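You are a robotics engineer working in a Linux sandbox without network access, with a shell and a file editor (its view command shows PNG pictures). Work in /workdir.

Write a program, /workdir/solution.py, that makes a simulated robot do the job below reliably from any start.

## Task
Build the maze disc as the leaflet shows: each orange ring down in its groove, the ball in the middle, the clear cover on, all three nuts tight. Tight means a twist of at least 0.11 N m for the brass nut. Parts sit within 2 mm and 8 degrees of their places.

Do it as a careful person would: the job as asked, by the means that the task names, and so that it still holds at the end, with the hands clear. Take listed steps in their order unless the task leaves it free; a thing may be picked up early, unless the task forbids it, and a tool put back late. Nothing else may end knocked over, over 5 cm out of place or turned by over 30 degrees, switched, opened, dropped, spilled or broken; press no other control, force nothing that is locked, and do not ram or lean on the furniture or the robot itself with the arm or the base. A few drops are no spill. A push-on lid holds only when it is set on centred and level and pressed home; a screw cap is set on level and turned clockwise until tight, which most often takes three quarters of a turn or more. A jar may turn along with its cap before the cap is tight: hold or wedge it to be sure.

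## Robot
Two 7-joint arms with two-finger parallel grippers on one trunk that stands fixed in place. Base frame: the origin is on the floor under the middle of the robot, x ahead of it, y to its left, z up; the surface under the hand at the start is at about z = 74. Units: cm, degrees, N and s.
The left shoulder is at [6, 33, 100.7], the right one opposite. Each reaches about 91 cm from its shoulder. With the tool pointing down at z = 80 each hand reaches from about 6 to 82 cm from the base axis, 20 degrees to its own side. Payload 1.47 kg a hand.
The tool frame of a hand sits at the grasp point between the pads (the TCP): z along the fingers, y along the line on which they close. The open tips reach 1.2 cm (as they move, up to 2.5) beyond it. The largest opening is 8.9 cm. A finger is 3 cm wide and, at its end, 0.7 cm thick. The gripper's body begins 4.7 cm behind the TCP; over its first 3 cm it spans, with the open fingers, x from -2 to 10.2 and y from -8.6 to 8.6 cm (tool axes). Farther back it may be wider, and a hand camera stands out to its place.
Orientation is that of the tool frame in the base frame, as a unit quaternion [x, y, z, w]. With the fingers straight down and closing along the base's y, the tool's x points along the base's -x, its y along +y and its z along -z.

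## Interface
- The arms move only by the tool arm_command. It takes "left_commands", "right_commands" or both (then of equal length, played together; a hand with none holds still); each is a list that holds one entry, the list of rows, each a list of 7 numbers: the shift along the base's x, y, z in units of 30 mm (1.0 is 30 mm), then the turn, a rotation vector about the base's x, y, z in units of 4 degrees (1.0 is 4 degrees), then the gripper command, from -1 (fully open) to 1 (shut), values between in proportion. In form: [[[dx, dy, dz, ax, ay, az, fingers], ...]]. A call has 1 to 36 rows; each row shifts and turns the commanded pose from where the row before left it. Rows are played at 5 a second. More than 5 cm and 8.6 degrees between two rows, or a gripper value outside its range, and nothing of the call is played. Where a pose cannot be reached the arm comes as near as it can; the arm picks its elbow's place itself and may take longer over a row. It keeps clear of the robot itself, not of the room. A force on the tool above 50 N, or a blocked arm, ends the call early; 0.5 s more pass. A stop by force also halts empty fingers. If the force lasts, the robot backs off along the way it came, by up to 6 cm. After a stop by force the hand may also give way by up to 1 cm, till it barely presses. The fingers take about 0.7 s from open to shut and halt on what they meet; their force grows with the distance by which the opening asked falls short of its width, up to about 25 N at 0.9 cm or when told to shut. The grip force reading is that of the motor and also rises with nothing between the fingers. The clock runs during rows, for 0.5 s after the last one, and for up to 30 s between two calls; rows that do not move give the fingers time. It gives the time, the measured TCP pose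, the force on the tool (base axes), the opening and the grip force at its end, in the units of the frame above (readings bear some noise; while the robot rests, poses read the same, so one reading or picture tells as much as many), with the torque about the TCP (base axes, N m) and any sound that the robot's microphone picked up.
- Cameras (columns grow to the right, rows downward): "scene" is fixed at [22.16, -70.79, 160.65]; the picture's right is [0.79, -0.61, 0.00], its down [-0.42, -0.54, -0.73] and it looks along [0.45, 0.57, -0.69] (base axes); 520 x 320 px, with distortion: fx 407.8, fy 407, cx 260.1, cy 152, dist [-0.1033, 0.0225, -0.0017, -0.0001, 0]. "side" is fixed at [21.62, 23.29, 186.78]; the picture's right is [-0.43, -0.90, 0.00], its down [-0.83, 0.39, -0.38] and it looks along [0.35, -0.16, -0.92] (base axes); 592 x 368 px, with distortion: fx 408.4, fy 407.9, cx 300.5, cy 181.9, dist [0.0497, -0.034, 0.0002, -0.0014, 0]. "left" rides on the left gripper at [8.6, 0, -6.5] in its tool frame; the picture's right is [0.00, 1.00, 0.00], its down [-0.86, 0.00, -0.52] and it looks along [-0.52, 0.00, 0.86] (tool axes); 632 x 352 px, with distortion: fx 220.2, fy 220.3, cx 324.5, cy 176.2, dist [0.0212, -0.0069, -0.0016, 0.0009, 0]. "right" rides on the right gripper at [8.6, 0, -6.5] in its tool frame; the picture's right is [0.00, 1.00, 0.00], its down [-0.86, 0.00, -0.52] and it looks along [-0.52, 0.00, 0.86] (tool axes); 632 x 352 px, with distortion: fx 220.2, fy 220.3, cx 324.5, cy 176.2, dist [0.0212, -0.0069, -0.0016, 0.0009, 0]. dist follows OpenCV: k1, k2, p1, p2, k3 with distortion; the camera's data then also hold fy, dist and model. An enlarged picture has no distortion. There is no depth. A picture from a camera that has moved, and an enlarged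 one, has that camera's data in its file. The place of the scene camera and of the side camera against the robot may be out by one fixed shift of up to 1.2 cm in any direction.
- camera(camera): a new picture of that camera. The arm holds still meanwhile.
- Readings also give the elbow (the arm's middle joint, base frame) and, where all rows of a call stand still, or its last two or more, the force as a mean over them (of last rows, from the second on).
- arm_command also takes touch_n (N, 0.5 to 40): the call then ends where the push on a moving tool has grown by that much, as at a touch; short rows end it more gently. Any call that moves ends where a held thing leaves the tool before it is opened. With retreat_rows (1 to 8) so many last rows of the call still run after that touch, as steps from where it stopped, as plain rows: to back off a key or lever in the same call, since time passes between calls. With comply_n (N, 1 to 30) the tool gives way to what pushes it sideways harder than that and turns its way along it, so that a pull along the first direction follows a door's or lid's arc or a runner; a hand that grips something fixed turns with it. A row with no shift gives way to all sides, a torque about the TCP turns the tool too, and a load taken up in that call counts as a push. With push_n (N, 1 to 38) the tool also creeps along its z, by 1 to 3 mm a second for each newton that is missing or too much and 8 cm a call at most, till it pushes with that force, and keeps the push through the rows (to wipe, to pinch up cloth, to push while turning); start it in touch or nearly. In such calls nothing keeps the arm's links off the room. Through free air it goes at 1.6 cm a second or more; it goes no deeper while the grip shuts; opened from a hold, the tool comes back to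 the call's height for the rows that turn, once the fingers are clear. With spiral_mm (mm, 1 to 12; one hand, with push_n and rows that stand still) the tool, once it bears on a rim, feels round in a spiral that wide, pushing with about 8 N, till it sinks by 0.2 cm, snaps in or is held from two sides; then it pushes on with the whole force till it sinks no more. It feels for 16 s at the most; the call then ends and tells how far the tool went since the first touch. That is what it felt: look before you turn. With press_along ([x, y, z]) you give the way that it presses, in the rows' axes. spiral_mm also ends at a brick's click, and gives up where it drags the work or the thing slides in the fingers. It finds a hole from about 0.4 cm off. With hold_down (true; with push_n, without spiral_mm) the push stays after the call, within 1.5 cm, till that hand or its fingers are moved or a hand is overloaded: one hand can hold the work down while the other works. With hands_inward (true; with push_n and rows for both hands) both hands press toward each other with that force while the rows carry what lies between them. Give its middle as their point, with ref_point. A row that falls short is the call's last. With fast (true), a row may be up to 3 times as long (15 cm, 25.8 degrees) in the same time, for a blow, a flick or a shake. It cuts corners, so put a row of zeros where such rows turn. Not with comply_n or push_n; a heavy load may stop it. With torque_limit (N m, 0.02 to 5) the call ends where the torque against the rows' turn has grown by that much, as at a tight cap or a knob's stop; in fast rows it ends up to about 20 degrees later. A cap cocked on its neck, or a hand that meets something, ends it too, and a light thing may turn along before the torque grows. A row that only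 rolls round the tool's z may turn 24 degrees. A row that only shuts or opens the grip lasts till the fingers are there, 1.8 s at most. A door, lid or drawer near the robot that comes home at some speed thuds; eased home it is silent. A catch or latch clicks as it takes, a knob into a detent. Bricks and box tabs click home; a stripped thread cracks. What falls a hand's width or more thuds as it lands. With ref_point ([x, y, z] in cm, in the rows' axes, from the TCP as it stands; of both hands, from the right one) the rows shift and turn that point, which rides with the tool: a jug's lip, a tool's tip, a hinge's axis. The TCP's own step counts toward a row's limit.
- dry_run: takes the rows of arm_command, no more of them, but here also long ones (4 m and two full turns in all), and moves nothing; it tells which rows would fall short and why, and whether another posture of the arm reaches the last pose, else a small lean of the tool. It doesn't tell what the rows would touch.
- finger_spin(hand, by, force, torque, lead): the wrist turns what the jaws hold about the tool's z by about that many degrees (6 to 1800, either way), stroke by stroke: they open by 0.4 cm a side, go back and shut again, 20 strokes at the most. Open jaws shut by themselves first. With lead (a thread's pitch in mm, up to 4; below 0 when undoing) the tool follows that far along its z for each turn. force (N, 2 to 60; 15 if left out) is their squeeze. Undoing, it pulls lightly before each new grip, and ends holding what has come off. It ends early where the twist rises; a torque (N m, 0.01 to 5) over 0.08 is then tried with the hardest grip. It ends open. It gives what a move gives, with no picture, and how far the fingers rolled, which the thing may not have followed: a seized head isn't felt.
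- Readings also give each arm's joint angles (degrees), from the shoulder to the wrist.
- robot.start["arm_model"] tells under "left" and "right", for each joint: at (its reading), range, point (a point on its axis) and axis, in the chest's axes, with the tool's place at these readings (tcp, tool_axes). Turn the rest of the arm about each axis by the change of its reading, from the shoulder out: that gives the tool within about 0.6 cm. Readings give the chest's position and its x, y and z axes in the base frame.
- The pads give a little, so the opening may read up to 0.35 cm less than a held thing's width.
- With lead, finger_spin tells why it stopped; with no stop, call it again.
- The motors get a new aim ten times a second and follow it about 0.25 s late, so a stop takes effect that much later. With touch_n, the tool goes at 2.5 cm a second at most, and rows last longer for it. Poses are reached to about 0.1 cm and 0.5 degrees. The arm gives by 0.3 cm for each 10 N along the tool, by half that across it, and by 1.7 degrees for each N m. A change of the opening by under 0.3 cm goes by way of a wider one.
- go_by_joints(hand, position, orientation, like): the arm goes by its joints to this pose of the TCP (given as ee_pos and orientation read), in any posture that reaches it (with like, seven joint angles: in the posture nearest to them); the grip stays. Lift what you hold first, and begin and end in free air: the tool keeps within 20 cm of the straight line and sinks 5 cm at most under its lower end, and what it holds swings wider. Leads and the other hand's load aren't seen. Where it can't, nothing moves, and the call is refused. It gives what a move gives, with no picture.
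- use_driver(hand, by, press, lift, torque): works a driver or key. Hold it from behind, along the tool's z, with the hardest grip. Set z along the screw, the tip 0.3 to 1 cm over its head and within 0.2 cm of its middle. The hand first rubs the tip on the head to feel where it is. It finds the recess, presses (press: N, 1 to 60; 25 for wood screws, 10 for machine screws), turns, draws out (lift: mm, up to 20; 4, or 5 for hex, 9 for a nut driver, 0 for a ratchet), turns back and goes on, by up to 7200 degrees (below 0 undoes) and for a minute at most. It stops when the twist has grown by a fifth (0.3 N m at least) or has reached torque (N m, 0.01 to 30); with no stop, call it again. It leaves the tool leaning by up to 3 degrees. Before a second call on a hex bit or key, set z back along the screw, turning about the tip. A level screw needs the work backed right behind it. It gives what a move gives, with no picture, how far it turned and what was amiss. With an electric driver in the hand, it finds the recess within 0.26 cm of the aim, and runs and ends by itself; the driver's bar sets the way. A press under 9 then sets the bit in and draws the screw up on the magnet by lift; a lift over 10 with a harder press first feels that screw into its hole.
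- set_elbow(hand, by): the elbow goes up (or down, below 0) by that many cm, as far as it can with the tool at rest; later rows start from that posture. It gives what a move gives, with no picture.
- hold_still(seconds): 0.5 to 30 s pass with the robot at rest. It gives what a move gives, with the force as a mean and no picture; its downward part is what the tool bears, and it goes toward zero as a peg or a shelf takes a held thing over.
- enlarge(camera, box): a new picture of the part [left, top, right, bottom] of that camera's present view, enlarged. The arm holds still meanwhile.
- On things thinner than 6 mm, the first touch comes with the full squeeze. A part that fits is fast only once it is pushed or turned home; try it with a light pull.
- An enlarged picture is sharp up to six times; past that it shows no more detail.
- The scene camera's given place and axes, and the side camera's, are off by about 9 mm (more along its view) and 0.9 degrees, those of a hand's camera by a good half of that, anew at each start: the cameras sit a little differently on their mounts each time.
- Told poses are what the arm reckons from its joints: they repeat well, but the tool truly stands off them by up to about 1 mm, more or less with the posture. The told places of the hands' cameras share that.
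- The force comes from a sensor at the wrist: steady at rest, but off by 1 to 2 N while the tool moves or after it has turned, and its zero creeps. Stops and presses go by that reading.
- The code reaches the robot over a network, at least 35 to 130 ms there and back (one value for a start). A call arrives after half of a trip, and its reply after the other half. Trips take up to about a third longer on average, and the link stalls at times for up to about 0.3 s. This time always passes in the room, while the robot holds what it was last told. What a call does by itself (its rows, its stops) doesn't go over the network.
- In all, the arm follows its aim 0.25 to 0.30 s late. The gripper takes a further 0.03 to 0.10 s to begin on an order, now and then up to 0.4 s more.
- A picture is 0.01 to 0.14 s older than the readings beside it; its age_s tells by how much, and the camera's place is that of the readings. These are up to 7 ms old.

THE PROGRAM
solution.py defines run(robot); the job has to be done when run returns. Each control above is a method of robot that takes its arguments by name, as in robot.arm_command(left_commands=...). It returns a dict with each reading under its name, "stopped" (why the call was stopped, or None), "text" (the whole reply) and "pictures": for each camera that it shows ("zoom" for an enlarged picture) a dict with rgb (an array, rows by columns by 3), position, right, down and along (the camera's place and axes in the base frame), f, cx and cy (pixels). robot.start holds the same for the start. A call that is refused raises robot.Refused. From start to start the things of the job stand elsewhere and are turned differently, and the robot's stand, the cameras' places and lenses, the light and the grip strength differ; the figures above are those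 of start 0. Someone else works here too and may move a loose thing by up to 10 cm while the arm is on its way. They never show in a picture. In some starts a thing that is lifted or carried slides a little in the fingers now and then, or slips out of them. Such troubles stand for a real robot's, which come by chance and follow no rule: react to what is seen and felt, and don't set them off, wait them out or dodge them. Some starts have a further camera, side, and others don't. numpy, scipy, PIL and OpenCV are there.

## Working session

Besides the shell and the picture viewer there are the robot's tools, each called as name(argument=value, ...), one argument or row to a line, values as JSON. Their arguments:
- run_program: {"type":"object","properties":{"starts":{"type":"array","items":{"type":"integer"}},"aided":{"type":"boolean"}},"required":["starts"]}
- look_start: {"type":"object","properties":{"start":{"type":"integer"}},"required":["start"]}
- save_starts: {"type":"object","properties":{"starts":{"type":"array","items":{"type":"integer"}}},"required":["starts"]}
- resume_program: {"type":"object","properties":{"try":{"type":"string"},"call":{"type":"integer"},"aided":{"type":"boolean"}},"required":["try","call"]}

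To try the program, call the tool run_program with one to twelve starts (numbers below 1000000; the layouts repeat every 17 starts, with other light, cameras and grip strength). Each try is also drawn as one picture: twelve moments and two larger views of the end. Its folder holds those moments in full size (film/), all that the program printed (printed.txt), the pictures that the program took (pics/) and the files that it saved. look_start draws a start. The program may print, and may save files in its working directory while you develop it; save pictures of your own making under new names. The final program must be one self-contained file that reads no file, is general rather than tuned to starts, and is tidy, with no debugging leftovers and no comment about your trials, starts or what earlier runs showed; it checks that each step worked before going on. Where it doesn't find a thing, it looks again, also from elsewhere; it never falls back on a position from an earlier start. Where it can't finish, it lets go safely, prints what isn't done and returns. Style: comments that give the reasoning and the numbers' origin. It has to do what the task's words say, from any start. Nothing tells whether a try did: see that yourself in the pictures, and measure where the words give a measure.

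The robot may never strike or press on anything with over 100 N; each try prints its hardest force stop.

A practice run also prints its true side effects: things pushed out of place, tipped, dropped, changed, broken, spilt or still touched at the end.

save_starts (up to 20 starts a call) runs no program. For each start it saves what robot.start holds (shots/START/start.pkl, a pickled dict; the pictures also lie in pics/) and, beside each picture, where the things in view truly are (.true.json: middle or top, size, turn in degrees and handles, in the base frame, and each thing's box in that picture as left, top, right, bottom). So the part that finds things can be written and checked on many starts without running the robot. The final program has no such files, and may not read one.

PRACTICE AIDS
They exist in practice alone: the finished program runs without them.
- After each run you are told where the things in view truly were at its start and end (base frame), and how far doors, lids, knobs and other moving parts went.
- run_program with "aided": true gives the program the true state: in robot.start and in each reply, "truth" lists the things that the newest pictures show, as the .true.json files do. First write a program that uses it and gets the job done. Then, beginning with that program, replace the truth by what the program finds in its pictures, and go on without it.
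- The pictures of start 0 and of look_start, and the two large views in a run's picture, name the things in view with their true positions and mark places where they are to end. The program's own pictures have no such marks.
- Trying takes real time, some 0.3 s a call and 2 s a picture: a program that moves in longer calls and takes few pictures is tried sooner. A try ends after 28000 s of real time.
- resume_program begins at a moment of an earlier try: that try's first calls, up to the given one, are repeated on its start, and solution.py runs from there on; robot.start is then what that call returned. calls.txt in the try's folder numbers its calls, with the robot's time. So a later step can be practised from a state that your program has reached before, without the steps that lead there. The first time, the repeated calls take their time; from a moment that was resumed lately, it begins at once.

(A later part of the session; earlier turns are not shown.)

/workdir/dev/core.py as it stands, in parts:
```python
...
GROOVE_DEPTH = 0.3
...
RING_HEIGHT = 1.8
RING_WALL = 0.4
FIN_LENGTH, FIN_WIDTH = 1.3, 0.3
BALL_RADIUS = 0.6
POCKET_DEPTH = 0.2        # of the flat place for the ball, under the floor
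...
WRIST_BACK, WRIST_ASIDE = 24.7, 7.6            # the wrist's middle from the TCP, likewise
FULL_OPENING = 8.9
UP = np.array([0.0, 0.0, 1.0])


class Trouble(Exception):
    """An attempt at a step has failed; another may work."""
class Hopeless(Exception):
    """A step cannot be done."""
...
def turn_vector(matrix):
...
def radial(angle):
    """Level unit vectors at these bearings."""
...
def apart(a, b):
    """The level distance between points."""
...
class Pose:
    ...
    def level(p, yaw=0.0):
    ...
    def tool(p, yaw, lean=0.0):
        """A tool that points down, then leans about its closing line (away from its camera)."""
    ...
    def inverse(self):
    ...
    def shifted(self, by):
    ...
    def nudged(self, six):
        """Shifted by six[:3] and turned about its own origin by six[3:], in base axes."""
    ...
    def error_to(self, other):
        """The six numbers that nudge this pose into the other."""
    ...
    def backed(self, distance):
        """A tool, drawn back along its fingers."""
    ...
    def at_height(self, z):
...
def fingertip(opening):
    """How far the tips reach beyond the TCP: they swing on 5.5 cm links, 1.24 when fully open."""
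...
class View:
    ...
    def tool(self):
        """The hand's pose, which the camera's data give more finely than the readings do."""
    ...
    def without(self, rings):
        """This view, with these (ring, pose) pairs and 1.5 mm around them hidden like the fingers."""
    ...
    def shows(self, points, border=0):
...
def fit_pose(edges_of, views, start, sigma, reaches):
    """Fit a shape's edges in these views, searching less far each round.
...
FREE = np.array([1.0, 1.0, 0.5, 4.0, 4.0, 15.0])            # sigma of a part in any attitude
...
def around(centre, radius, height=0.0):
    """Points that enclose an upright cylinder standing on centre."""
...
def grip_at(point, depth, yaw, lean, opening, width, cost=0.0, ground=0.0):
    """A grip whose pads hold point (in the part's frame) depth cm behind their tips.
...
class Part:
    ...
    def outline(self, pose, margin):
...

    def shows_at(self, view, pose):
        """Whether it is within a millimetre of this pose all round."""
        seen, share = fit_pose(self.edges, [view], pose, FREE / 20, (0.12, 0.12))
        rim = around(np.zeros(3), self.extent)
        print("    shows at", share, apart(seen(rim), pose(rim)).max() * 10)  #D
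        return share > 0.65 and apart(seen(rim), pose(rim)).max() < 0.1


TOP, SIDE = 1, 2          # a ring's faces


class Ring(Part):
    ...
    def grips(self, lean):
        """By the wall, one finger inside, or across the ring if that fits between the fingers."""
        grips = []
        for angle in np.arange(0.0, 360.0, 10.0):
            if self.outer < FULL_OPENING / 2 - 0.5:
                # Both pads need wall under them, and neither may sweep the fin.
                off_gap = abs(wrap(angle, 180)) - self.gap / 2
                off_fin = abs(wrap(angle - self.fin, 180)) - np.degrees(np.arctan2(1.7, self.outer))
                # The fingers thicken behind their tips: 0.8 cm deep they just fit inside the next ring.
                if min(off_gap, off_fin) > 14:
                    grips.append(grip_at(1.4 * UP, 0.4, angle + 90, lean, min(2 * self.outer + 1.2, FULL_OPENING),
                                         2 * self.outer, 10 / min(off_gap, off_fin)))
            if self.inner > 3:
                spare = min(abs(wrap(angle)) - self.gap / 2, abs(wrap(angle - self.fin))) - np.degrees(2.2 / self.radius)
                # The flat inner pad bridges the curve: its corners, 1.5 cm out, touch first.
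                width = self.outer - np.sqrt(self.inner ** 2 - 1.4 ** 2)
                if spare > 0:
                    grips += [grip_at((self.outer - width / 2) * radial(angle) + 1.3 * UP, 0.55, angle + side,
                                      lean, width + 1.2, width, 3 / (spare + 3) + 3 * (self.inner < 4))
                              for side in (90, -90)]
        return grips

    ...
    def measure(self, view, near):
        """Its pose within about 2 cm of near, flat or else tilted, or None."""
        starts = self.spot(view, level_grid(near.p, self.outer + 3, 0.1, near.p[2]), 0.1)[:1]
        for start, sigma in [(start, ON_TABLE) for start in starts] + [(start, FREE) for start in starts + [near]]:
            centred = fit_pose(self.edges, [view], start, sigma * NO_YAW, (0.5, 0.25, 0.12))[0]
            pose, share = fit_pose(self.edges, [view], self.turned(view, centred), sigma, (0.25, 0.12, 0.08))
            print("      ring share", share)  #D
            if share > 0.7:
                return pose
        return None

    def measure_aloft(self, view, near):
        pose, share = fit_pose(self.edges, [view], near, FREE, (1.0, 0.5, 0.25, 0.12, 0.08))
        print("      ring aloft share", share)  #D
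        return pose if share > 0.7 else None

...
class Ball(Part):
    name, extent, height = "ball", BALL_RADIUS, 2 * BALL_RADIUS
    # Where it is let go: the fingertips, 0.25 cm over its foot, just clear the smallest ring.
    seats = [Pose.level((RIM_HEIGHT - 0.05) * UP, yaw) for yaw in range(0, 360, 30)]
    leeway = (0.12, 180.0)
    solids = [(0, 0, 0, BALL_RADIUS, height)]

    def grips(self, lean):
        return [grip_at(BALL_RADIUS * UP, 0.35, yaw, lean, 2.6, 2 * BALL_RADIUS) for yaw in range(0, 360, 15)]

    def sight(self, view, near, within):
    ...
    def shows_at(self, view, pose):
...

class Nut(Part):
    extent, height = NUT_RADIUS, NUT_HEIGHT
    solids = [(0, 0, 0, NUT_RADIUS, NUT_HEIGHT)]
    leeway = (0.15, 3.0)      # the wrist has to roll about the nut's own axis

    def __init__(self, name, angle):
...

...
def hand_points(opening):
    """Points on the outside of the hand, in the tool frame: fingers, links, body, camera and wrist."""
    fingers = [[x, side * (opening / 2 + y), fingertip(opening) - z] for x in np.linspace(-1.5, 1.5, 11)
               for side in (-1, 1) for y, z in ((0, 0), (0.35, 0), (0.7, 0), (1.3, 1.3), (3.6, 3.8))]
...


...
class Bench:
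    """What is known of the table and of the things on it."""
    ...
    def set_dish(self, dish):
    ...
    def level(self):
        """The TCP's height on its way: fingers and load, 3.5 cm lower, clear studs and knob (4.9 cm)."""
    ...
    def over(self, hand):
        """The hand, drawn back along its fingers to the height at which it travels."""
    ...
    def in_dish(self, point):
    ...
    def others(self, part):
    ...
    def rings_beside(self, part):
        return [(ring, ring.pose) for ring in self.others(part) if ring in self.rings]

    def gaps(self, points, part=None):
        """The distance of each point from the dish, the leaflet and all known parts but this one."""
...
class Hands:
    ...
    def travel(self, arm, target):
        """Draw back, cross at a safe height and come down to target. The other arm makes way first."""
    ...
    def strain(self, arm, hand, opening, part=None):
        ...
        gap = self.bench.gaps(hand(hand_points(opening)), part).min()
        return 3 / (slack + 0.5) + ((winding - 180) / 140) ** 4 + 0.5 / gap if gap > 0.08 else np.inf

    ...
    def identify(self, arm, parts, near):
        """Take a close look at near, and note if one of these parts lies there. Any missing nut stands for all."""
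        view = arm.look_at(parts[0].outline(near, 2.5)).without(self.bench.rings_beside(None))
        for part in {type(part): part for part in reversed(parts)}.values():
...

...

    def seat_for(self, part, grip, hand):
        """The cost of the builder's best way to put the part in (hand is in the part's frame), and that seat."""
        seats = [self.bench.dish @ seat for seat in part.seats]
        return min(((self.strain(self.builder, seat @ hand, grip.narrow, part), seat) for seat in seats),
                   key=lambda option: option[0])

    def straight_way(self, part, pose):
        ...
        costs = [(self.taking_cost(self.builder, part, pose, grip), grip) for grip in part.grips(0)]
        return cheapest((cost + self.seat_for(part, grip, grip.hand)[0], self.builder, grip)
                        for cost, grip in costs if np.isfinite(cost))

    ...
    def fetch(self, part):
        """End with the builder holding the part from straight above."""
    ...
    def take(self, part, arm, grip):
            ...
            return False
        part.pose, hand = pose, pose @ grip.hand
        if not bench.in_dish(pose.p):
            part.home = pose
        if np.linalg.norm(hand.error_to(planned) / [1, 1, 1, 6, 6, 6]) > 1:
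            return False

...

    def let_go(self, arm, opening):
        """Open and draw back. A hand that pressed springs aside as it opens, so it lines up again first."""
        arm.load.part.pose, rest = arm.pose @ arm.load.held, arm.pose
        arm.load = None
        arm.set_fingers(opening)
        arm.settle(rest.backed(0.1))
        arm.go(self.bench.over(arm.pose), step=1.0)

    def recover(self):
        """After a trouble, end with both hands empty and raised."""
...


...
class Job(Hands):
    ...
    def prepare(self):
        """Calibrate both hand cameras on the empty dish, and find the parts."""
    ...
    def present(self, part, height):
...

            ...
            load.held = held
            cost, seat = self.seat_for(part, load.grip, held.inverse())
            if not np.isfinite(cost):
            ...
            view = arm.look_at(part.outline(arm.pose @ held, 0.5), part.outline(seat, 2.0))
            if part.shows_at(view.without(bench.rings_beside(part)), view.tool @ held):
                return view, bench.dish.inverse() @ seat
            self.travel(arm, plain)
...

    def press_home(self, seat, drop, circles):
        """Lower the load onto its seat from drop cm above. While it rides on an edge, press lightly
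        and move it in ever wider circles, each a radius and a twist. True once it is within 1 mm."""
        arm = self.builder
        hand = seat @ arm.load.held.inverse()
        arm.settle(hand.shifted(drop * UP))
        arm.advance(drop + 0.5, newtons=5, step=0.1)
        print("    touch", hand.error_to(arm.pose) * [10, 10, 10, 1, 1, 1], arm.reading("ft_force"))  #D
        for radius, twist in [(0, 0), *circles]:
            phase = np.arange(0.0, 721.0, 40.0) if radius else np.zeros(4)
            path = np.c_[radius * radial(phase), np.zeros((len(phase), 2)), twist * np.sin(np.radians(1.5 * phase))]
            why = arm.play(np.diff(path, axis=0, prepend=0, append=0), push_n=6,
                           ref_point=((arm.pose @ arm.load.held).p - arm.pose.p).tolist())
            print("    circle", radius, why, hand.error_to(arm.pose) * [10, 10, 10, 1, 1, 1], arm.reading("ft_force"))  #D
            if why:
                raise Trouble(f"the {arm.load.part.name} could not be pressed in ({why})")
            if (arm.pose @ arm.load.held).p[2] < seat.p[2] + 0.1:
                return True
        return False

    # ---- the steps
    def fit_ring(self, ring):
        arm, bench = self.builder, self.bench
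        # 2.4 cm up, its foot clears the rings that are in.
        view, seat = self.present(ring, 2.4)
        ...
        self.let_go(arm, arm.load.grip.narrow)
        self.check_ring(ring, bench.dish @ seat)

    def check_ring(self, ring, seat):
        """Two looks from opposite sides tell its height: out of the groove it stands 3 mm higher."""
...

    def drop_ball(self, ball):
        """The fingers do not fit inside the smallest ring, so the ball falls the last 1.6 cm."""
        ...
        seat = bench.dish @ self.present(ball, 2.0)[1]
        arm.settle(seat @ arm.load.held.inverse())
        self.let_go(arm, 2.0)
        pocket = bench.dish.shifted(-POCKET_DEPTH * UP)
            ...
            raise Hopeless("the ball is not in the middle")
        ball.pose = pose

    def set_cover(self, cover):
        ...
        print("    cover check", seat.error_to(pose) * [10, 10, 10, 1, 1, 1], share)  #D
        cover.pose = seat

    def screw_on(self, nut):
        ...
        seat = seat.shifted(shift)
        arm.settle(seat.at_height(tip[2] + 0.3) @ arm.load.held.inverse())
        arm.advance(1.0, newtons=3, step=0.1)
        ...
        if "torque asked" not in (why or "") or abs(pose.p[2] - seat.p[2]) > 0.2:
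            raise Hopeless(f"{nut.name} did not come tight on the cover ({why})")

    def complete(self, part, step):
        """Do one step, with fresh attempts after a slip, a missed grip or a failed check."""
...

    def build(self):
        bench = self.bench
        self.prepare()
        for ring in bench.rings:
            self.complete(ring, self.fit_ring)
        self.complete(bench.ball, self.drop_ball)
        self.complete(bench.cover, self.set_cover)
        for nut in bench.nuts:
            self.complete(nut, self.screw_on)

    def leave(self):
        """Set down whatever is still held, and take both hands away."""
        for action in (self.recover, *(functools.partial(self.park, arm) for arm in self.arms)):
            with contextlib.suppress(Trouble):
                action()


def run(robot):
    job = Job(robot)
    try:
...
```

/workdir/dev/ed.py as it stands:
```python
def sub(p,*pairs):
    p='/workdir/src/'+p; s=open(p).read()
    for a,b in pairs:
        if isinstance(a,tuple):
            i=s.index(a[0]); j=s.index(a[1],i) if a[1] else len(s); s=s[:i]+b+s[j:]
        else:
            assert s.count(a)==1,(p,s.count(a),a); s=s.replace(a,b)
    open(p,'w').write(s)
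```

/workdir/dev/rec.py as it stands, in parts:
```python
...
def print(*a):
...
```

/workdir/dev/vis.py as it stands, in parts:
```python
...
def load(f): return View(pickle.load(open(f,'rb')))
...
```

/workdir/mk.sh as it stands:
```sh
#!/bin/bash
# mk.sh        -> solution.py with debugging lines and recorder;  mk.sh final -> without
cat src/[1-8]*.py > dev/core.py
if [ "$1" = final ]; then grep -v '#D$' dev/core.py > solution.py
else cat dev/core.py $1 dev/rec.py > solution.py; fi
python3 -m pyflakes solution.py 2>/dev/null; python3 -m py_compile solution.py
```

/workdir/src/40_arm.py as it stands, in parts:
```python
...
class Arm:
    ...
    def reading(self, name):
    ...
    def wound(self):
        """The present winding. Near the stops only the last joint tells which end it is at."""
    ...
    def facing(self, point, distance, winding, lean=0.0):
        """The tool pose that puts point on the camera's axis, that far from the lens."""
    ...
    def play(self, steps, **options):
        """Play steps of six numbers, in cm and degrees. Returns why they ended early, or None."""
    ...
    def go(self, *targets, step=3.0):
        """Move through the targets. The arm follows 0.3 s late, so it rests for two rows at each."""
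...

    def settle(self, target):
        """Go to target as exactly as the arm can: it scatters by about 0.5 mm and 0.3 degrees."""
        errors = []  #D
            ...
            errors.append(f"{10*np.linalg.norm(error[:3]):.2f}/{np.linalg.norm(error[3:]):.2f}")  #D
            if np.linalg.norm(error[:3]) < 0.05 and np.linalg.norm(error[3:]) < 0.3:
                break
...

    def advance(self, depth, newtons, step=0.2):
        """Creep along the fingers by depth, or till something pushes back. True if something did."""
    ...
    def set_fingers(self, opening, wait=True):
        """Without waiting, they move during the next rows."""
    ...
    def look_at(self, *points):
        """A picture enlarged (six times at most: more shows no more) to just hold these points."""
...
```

```bash
cd /workdir && grep -h "touch\|circle\|check \|take .*ring" runs/013_start*/log.txt | awk '/take/{n=$2} /touch/{t=$0; c=0} /circle/{c++; l=$0} /check/{print n, c, substr(t,11,45), "|", substr($0,11,70)}' | sort | cut -c1-140
```

```text
large 1 [ 0.06 -0.12 -1.15  0.04 -0.08  0.15] [-0.2,  | [ 0.32 -0.5  -0.62] [0.23 0.17 0.46] -0.34334164992632743 0.9719827586
large 1 [ 0.26  0.11 -0.9   0.01 -0.18 -0.34] [0.1, 0 | [ 0.2  -0.07 -0.43] [-0.09 -0.01  0.02] -0.35398325998306546 0.9978213
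large 1 [ 0.26 -0.26 -1.1   0.24  0.09  0.11] [0.2, 0 | [ 0.94 -0.38 -0.74] [ 0.15 -0.06  0.51] -0.583715827339071 0.997867803
large 1 [ 0.31  0.14 -1.12  0.08 -0.02 -0.26] [0.1, 0 | [-0.37 -1.4  -0.81] [-0.03  0.14 -0.12] -0.6728571244611609 0.95053763
large 1 [ 0.42  0.26 -1.2  -0.05 -0.01 -0.34] [-0.1,  | [ 0.28 -0.15 -0.49] [ 0.25  0.06 -0.23] -0.24402161687829685 0.9978118
large 1 [ 0.55  0.43 -0.99  0.09 -0.1   0.37] [0.2, 0 | [ 0.8  -0.14 -0.8 ] [ 0.05 -0.04  0.43] -0.7408600188164022 0.94396551
large 1 [ 0.59  0.17 -0.77  0.38  0.16  0.04] [-0.1,  | [ 0.34 -0.14 -0.51] [-0.19 -0.05  0.13] -0.32407647066734147 0.9978118
large 1 [ 0.63 -0.02 -1.24  0.07 -0.16  0.09] [-0.1,  | [-0.2  -0.2  -0.53] [ 0.18 -0.06  0.08] -0.35737696940551633 0.9978448
large 1 [ 0.72 -0.15 -0.85 -0.22  0.16  0.3 ] [0.4, 0 | [-0.11 -0.22 -0.56] [-0.03  0.    0.95] -0.5282703482851967 0.99568965
large 1 [-0.21 -0.55 -1.09  0.51  0.1  -0.4 ] [-0.1,  | [ 0.45  0.87 -0.77] [ 0.04  0.1  -0.06] -0.665825908683616 0.991471215
large 1 [-0.29 -0.41 -0.26 -0.22 -0.13 -0.13] [-0.4,  | [-0.06 -0.04 -0.59] [ 0.01 -0.04  0.27] -0.5506732239033253 0.99780219
large 1 [-0.38  0.16 -0.33 -0.11 -0.08 -0.26] [0.6, 0 | [ 0.64 -0.29 -0.75] [-0.05 -0.02 -0.2 ] -0.695651695039562 0.995670995
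largest 1 [ 0.03  0.02 -0.53  0.02  0.34 -0.12] [-0.4,  | [ 0.06  0.38 -0.38] [-0.12 -0.15  0.3 ] -0.13687547159482047 0.9894459
largest 1 [ 0.33  0.11 -0.96  0.22  0.26 -0.29] [0.3, 0 | [-0.37  0.21 -0.31] [ 0.07 -0.01 -0.07] -0.22204100164947038 0.9062087
largest 1 [ 0.34  0.13 -0.86  0.01  0.27  0.22] [-0.7,  | [-0.7   0.42 -0.46] [-0.01  0.04  0.02] -0.4056336937928924 0.98954248
largest 1 [ 0.34 -0.28 -0.78  0.13  0.04  0.17] [-0.4,  | [-1.11 -0.75 -0.37] [ 0.12 -0.07  0.43] -0.19038642915843493 0.9882352
largest 1 [ 0.37  0.03 -0.59 -0.18 -0.13 -0.22] [0.2, - | [ 0.17  0.19 -0.33] [-0.03 -0.   -0.58] -0.2912754623002773 0.97247706
largest 1 [ 0.42 -0.44 -0.84  0.05  0.05  0.17] [0.3, 0 | [ 0.35 -0.71 -0.27] [0.04 0.04 0.56] -0.19764732642586405 0.9947712418
largest 1 [ 0.46  0.09 -1.08 -0.09 -0.02  0.1 ] [-0.1,  | [-0.33  0.96 -0.33] [ 0.13 -0.13 -0.05] -0.09645997775232465 0.9909090
largest 1 [ 0.5   0.17 -0.9   0.2  -0.15  0.28] [-0.2,  | [-0.15 -0.08 -0.2 ] [-0.1   0.1   0.53] -0.02264446669429137 0.9776609
largest 1 [ 0.61  0.21 -0.12 -0.15 -0.01  0.21] [0.0, - | [-0.53  0.47  1.84] [ 0.02 -1.65  0.43] 3.944372229108385 0.7986928104
largest 1 [ 0.66  0.39 -0.46 -0.14  0.09  0.19] [-0.4,  | [-0.38 -0.28 -0.03] [ 0.17 -0.    0.64] 0.1907221293766459 0.890339425
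largest 1 [ 0.82  0.18 -0.82 -0.13  0.23 -0.11] [-0.4,  | [-0.78  0.52 -0.37] [ 0.12 -0.06 -0.33] -0.19563253286708865 0.9882352
largest 1 [-0.16  0.08 -1.79 -0.06 -0.25  0.21] [-0.3,  | [ 0.51 -0.18 -0.12] [-0.02  0.07 -0.06] -0.03669766603367901 0.9778067
largest 1 [-0.18 -0.16 -1.14 -0.11  0.07 -0.07] [0.0, 0 | [ 0.33 -0.54 -0.31] [ 0.26  0.14 -0.2 ] 0.07124567723853822 0.91469816
small 1 [ 0.   -0.05 -0.67  0.04 -0.09  0.15] [-0.3,  | [-0.3   0.16 -0.47] [0.23 0.31 0.24] -0.23311410009233352 0.96875
small 1 [ 0.04  0.12 -0.51  0.04  0.1  -0.25] [0.4, - | [-0.36 -0.34 -0.67] [-0.22 -0.06 -0.28] -0.5321723851950331 0.99426934
small 1 [ 0.08 -0.33  1.95  0.02  0.14  0.12] [-0.6,  | [-0.29  0.05 -0.63] [-0.39 -0.04 -0.23] -0.39415739791851223 0.9917808
small 1 [ 0.14  0.56  1.9  -0.13 -0.02  0.1 ] [-0.2,  | [-0.51  0.5  -0.81] [0.51 0.51 0.21] -0.36846053713396004 0.9351351351
small 1 [ 0.22 -0.51 -0.67 -0.16  0.17 -0.  ] [-0.2,  | [-0.67  0.05 -0.53] [-0.21 -0.06 -0.16] -0.39292932360332566 0.9887955
small 1 [ 0.24 -0.13 -0.64 -0.06 -0.2  -0.23] [0.2, 0 | [-0.44  0.33 -0.76] [ 0.35  0.36 -0.19] -0.4563987464159879 0.94252873
small 1 [ 0.49 -0.06 -0.36  0.14 -0.23 -0.27] [-0.3,  | [-0.03 -0.04 -0.25] [-0.12 -0.27 -0.59] -0.07080916852461663 0.9858356
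small 1 [-0.11 -0.34 -0.56 -0.03  0.07  0.17] [0.0, 0 | [-0.16  0.37 -0.72] [-0.36 -0.21  0.06] -0.47261073057738145 0.9778393
small 1 [-0.2  -0.53 -0.53 -0.01 -0.09  0.24] [-0.6,  | [-0.31 -0.2  -0.21] [0.14 0.14 0.13] -0.08480592711601105 0.9881305637
small 1 [-0.34  0.37 -0.71  0.09 -0.05 -0.09] [-0.4,  | [ 0.01 -0.72 -0.39] [-0.2   0.02 -0.31] -0.26464303876669426 0.9945945
small 1 [-0.38  0.02 -0.79  0.02 -0.37 -0.29] [0.2, 0 | [-0.36 -0.45 -0.61] [-0.22  0.06 -0.37] -0.4726818047137454 0.99721448
small 2 [ 0.13 -0.63  2.5   0.39  0.42 -0.14] [-0.3,  | [-0.8   0.04 -0.2 ] [ 0.08 -0.01 -0.24] -0.1444117579633688 0.98876404
smallest 1 [ 0.1  -0.1   1.68 -0.1   0.12 -0.12] [-0.3,  | [0.16 0.23 0.02] [ 0.17  0.02 -0.03] 0.06477273843542808 0.98888888888
smallest 1 [ 0.49 -0.39 -0.83  0.09 -0.4   0.08] [0.6, 0 | [ 0.28 -0.25 -0.02] [-0.03 -0.22  0.22] 0.040816654532968635 0.9943502
smallest 1 [-0.03  0.19 -0.63  0.01  0.17 -0.03] [-0.6,  | [ 0.17  0.47 -0.62] [-0.21 -0.59  0.44] -0.44833536197367274 0.8644067
smallest 1 [-0.09 -0.31 -0.62  0.17  0.49  0.  ] [0.1, 0 | [ 0.02  0.26 -0.29] [ 0.27 -0.16  0.82] -0.20653166184066862 0.9720670
smallest 1 [-0.26 -0.65 -0.51  0.08 -0.21  0.1 ] [0.2, - | [ 1.12 -0.37 -0.45] [ 0.01 -0.41 -0.19] -0.3347555383426877 0.98882681
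smallest 2 [ 0.22 -0.31  1.67 -0.15 -0.21 -0.22] [-0.8,  | [-0.02  0.72 -0.45] [0.25 0.38 1.58] -0.3219426174787331 0.97191011235
smallest 2 [ 0.9  -0.19  2.7  -0.17 -0.22  0.15] [-0.6,  | [ 0.06  0.74 -0.15] [ 1.21 -1.32  0.52] 0.34999864211864207 0.94972067
smallest 2 [-0.16  0.19  1.84 -0.17 -0.05  0.23] [-0.3,  | [ 0.9  -0.23 -0.72] [ 0.18 -0.11  0.52] -0.664909110974427 0.983333333
smallest 2 [-0.39  0.06  1.94  0.16 -0.03  0.17] [-0.7,  | [ 0.28 -0.54 -0.28] [ 1.56 -1.14  0.13] 0.2548899566594329 0.926553672
smallest 3 [ 0.5   0.73  2.72 -0.01 -0.09  0.  ] [0.1, 0 | [ 0.6  -0.27 -0.56] [ 0.   -0.3   1.15] -0.47415410419118426 0.9832402
smallest 3 [ 0.68 -0.05  3.11 -0.58 -0.2   0.32] [-0.4,  | [ 0.93  0.01 -0.58] [ 0.18 -0.04 -0.17] -0.5327431921655866 0.98888888
smallest 3 [ 0.82 -0.61  2.56 -0.02 -0.05 -0.01] [0.1, - | [ 0.84 -0.26 -0.12] [-0.1  -0.42 -0.6 ] 0.00317892292511477 0.84444444
```

```bash
cd /workdir && cat > dev/e8.py <<'EOF'
from ed import sub
sub('30_shapes.py',
 (('    def shows_at(self, view, pose):','\n\nTOP, SIDE'),
'''    def confirm(self, view, pose):
        """Halfway between pose and what this second look shows. None if they are 2 mm apart: it has slid."""
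        seen, share = fit_pose(self.edges, [view], pose, FREE / 8, (0.2, 0.12, 0.08))
        rim = around(np.zeros(3), self.extent)
        print("    confirm", share, np.linalg.norm(seen(rim) - pose(rim), axis=1).max() * 10)  #D
        same = share > 0.65 and np.linalg.norm(seen(rim) - pose(rim), axis=1).max() < 0.22
        return pose.nudged(pose.error_to(seen) / 2) if same else None
'''),
 ('''                # The fingers thicken behind their tips: 0.8 cm deep they just fit inside the next ring.
                if min(off_gap, off_fin) > 14:
                    grips.append(grip_at(1.4 * UP, 0.4, angle + 90, lean, min(2 * self.outer + 1.2, FULL_OPENING),
                                         2 * self.outer, 10 / min(off_gap, off_fin)))
''','''                if min(off_gap, off_fin) > 14:
                    grips.append(grip_at(height * UP, depth, angle + 90, lean, min(2 * self.outer + 1.2, FULL_OPENING),
                                         2 * self.outer, 10 / min(off_gap, off_fin)))
'''),
 ('''radial(angle) + 1.3 * UP, 0.55, angle + side,''','''radial(angle) + height * UP, depth, angle + side,'''),
 ('''        grips = []
        for angle in np.arange(0.0, 360.0, 10.0):
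''','''        # The fingers thicken behind their tips. They go as deep as lets them open inside the next ring.
        room = np.sqrt((self.inner + RING_SPACING) ** 2 - 1.5 ** 2) - self.outer - 0.2
        depth = (room - FINGER_END - 0.02) / FINGER_TAPER / 2 if lean == 0 else 0.5
        grips, height = [], RING_HEIGHT - depth
        for angle in np.arange(0.0, 360.0, 10.0):
'''),
 ('''            if share > 0.7:
                return pose
        return None

    def measure_aloft''','''            if share > 0.7:
                return pose
        # Partly in its groove, it shows no foot.
        pose, share = fit_pose(self.upper_edges, [view], near, FREE / 4, (0.16, 0.16, 0.12, 0.08))
        print("      ring upper share", share)  #D
        return pose if share > 0.7 else None

    def measure_aloft'''),
)
sub('10_head.py',
 ('RING_WALL = 0.4\n','RING_WALL = 0.4\nRING_SPACING = 1.9\n'),
 ('FULL_OPENING = 8.9\n','FULL_OPENING = 8.9\nFINGER_END, FINGER_TAPER = 0.7, 0.41           # a fingertip\'s thickness, and its growth per cm\n'))
sub('35_parts.py',
 (('    def shows_at(self, view, pose):','\n\nclass Nut'),
'''    def confirm(self, view, pose):
        seen = self.measure_aloft(view, pose)
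        print("    confirm", seen and (seen.p - pose.p) * 10)  #D
        return pose.shifted((seen.p - pose.p) / 2) if seen and np.linalg.norm(seen.p - pose.p) < 0.17 else None
'''),
 ('leeway = (0.12, 180.0)','leeway = (0.2, 180.0)'))
sub('40_arm.py',
 ('''    def settle(self, target):
        """Go to target as exactly as the arm can: it scatters by about 0.5 mm and 0.3 degrees."""''',
  '''    def settle(self, target, within=0.1):
        """Go to target, anew if need be: each move scatters by about 0.6 mm and 0.3 degrees."""'''),
 ('< 0.05 and np.linalg.norm(error[3:]) < 0.3:','< within and np.linalg.norm(error[3:]) < 6 * within:'))
sub('60_bench.py',
 (('    fingers = [[x, side','    links ='),
'''    profile = [(0, 0), (0.35, 0), *((FINGER_END + FINGER_TAPER * z, z) for z in np.arange(0, 1.5, 0.2)), (3.6, 3.8)]
    fingers = [[x, side * (opening / 2 + y), fingertip(opening) - z] for x in np.linspace(-1.5, 1.5, 11)
               for side in (-1, 1) for y, z in profile]
'''),
 ('''        return [(ring, ring.pose) for ring in self.others(part) if ring in self.rings]''',
  '''        """If it is a ring, the others with their poses: their colour does not tell them from it."""
        return [(ring, ring.pose) for ring in self.others(part) if ring in self.rings and part in self.rings]'''))
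sub('70_hands.py',
 ('0.5 / gap if gap > 0.08 else np.inf','0.5 / (gap + 0.1) if gap > 0.01 else np.inf'),
 ('self.bench.rings_beside(None)','self.bench.rings_beside(parts[0])'),
 ('''    def seat_for(self, part, grip, hand):''','''    def seat_for(self, part, hand, opening):'''),
 ('seat @ hand, grip.narrow, part), seat)','seat @ hand, opening, part), seat)'),
 ('self.seat_for(part, grip, grip.hand)[0]','self.seat_for(part, grip.hand, grip.narrow)[0]'),
 ('''        part.pose, hand = pose, pose @ grip.hand
        if not bench.in_dish(pose.p):
            part.home = pose
''','''        if part is not bench.cover and pose.tilt < 1 and abs(pose.p[2] - bench.table) < 0.2:
            pose = Pose.level([*pose.p[:2], bench.table], pose.yaw)       # one picture tells heights poorly
        part.pose, hand = pose, pose @ grip.hand
        if not bench.in_dish(pose.p):
            part.home = pose
'''),
 (('    def let_go(self','    def recover'),
'''    def let_go(self, arm, opening):
        arm.load.part.pose, arm.load = arm.pose @ arm.load.held, None
        arm.set_fingers(opening)
        arm.go(self.bench.over(arm.pose), step=1.0)

'''))
sub('80_job.py',
 ('self.seat_for(part, load.grip, held.inverse())','self.seat_for(part, held.inverse(), load.grip.width)'),
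 ('''            if part.shows_at(view.without(bench.rings_beside(part)), view.tool @ held):
                return''','''            pose = part.confirm(view.without(bench.rings_beside(part)), view.tool @ held)
            if pose:
                load.held = view.tool.inverse() @ pose
                return'''),
 (('    def press_home(self','    # ---- the steps'),
'''    def press_home(self, seat, drop, circles):
        """Lower the load onto its seat from drop cm above. Press lightly and move it in ever wider
        circles, each a radius and a twist, while it rides on an edge. True once it is within 1 mm."""
        arm = self.builder
        hand = seat @ arm.load.held.inverse()
        arm.settle(hand.shifted(drop * UP), within=0.05)
        arm.advance(drop + 0.5, newtons=3, step=0.1)
        print("    touch", hand.error_to(arm.pose) * [10, 10, 10, 1, 1, 1], arm.reading("ft_force"))  #D
        phase = np.arange(0.0, 721.0, 40.0)
        for radius, twist in circles:
            path = np.c_[radius * radial(phase), np.zeros((len(phase), 2)), twist * np.sin(np.radians(1.5 * phase))]
            why = arm.play(np.diff(path, axis=0, prepend=0, append=0), push_n=5,
                           ref_point=((arm.pose @ arm.load.held).p - arm.pose.p).tolist())
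            print("    circle", radius, why, hand.error_to(arm.pose) * [10, 10, 10, 1, 1, 1], arm.reading("ft_force"))  #D
            if why:
                raise Trouble(f"the {arm.load.part.name} could not be pressed in ({why})")
            if (arm.pose @ arm.load.held).p[2] < seat.p[2] + 0.1:
                # A hand that still presses would spring down between the rings as it opens.
                arm.go(arm.pose.backed(0.1))
                print("    eased", hand.error_to(arm.pose) * [10, 10, 10, 1, 1, 1], arm.reading("ft_force"))  #D
                return True
        return False

'''),
 (('        self.check_ring(ring, bench.dish @ seat)','    def drop_ball'),
'''        ring.pose, ring.fitted = bench.dish @ seat, True
        self.check_rings()

    def check_rings(self):
        """Look at every ring that is in, since a finger may have lifted a neighbour.

        Two looks from opposite sides tell a ring's height: out of its groove it stands 3 mm higher.
        """
        arm, bench = self.builder, self.bench
        views = {ring: [] for ring in bench.rings if ring.fitted}
        arm.set_fingers(FULL_OPENING, wait=False)
        for winding in sorted((30, 200), key=lambda winding: abs(winding - arm.wound())):
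            self.travel(arm, arm.facing(bench.dish.p, 20, winding, -8))
            for ring in views:
                views[ring].append(arm.look_at(ring.outline(ring.pose, 1.0)).without(bench.rings_beside(ring)))
        for ring in views:
            seat = bench.dish @ ring.seats[0]
            pose, share = fit_pose(ring.upper_edges, views[ring], seat, FREE, (0.16, 0.16, 0.12, 0.08))
            off = seat.inverse() @ pose
            highest = off(around(np.zeros(3), ring.radius))[:, 2].max()
            print("    check", ring.name, off.p * 10, turn_vector(off.R), round(highest * 10, 2), round(share, 2))  #D
            ring.fitted = share > 0.6 and highest < GROOVE_DEPTH / 2 and apart(off.p, (0, 0)) < 0.2
            ring.pose = seat if ring.fitted else pose
            if not ring.fitted:
                print(f"The {ring.name} is not down in its groove.")

'''),
 ('''        arm.settle(seat @ arm.load.held.inverse())
        self.let_go(arm, 2.0)''','''        arm.settle(seat @ arm.load.held.inverse(), within=0.05)
        self.let_go(arm, 2.0)'''),
 ('        ball.pose = pose\n','        ball.pose, ball.fitted = pose, True\n'),
 ('        cover.pose = seat\n','        cover.pose, cover.fitted = seat, True\n'),
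 ('''        arm.settle(seat.at_height(tip[2] + 0.3) @ arm.load.held.inverse())''','''        arm.settle(seat.at_height(tip[2] + 0.3) @ arm.load.held.inverse(), within=0.05)'''),
 ('''on the cover ({why})")
''','''on the cover ({why})")
        nut.fitted = True
'''),
 (('    def complete(self','    def leave'),
'''    def build(self):
        """Always do the first step that is not done, anew after a slip, a missed grip or a failed check."""
        bench = self.bench
        self.prepare()
        steps = {Ring: self.fit_ring, Ball: self.drop_ball, Cover: self.set_cover, Nut: self.screw_on}
        attempts = dict.fromkeys(bench.parts, 0)
        while part := next((part for part in bench.parts if not part.fitted), None):
            attempts[part] += 1
            if attempts[part] > 8:
                raise Hopeless(f"the {part.name} could not be fitted in eight attempts")
            try:
                self.recover()
                self.fetch(part)
                steps[type(part)](part)
                print(f"FITTED {part.name} t={self.link.readings['clock']}")  #D
            except Trouble as trouble:
                print(f"Trying again: {trouble}.")

'''))
EOF
cd dev && python3 e8.py && cd .. && ./mk.sh && cd dev && python3 -c "
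from core import *
b=Bench(); b.set_dish(Pose.level((60.5,2,75.5))); b.leaflets=[]
for r in b.rings: r.pose=b.dish@r.seats[0]; r.missing=False
for r in b.rings:
    g=r.grips(0); gaps=np.array([b.gaps((r.pose@x.hand)(hand_points(x.narrow)),r).min() for x in g])
    print(r.name,len(g),{round(1.8-(x.hand.p[2]-fingertip(x.width)),2) for x in g},np.percentile(gaps,[0,25,50,75,100]).round(3))
    for k in b.rings: k.missing=False
ball=b.ball; g=ball.grips(0)[0]; print(b.gaps((b.dish@ball.seats[0]@g.hand)(hand_points(g.narrow)),ball).min())
"
```

```text
largest ring 56 {np.float64(1.11)} [0.    0.051 0.051 0.051 0.051]
large ring 50 {np.float64(1.02)} [0. 0. 0. 0. 0.]
small ring 54 {np.float64(0.88)} [0.    0.    0.    0.    0.069]
smallest ring 8 {np.float64(0.54)} [0.067 0.067 0.067 0.067 0.067]
0.192721253151376
```

```bash
cd /workdir && cat > dev/e8.py <<'EOF'
from ed import sub
sub('30_shapes.py',
 (('        # The fingers thicken behind their tips. They go','        for angle in np.arange(0.0, 360.0, 10.0):'),
'''        def half_depth(wall):
            """The fingers thicken behind their tips. They go as deep as lets them open inside a wall of that radius."""
            channel = np.sqrt(wall ** 2 - 1.5 ** 2) - (wall + RING_WALL - RING_SPACING)
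            return (channel - 0.24 - FINGER_END) / FINGER_TAPER / 2 if lean == 0 else 0.5

        grips = []
'''),
 ('''                if min(off_gap, off_fin) > 14:
                    grips.append(grip_at(height * UP, depth, angle + 90, lean, min(2 * self.outer + 1.2, FULL_OPENING),
                                         2 * self.outer, 10 / min(off_gap, off_fin)))
''','''                depth = half_depth(self.inner + RING_SPACING)
                if min(off_gap, off_fin) > 14:
                    grips.append(grip_at((RING_HEIGHT - depth) * UP, depth, angle + 90, lean,
                                         min(2 * self.outer + 1.2, FULL_OPENING), 2 * self.outer, 10 / min(off_gap, off_fin)))
'''),
 (('                if spare > 0:','        return grips'),
'''                depth = half_depth(self.inner)
                point = (self.outer - width / 2) * radial(angle) + (RING_HEIGHT - depth) * UP
                if spare > 0:
                    grips += [grip_at(point, depth, angle + side, lean, width + 1.2, width, 3 / (spare + 3) + 3 * (self.inner < 4))
                              for side in (90, -90)]
'''))
EOF
cd dev && python3 e8.py && cd .. && ./mk.sh && cd dev && python3 -c "
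from core import *
b=Bench(); b.set_dish(Pose.level((60.5,2,75.5))); b.leaflets=[]
for r in b.rings: r.pose=b.dish@r.seats[0]; r.missing=False
for r in b.rings:
    g=r.grips(0); gaps=np.array([b.gaps((r.pose@x.hand)(hand_points(x.narrow)),r).min() for x in g])
    print(r.name,len(g),{round(1.8-(x.hand.p[2]-fingertip(x.width)),2) for x in g},np.percentile(gaps,[0,25,50,75,100]).round(3))
"
```

```text
largest ring 56 {np.float64(0.97)} [0.    0.051 0.051 0.051 0.051]
large ring 50 {np.float64(0.83)} [0.   0.08 0.08 0.08 0.08]
small ring 54 {np.float64(0.83), np.float64(0.49)} [0.106 0.106 0.106 0.106 0.109]
smallest ring 8 {np.float64(0.49)} [0.067 0.067 0.067 0.067 0.067]
```

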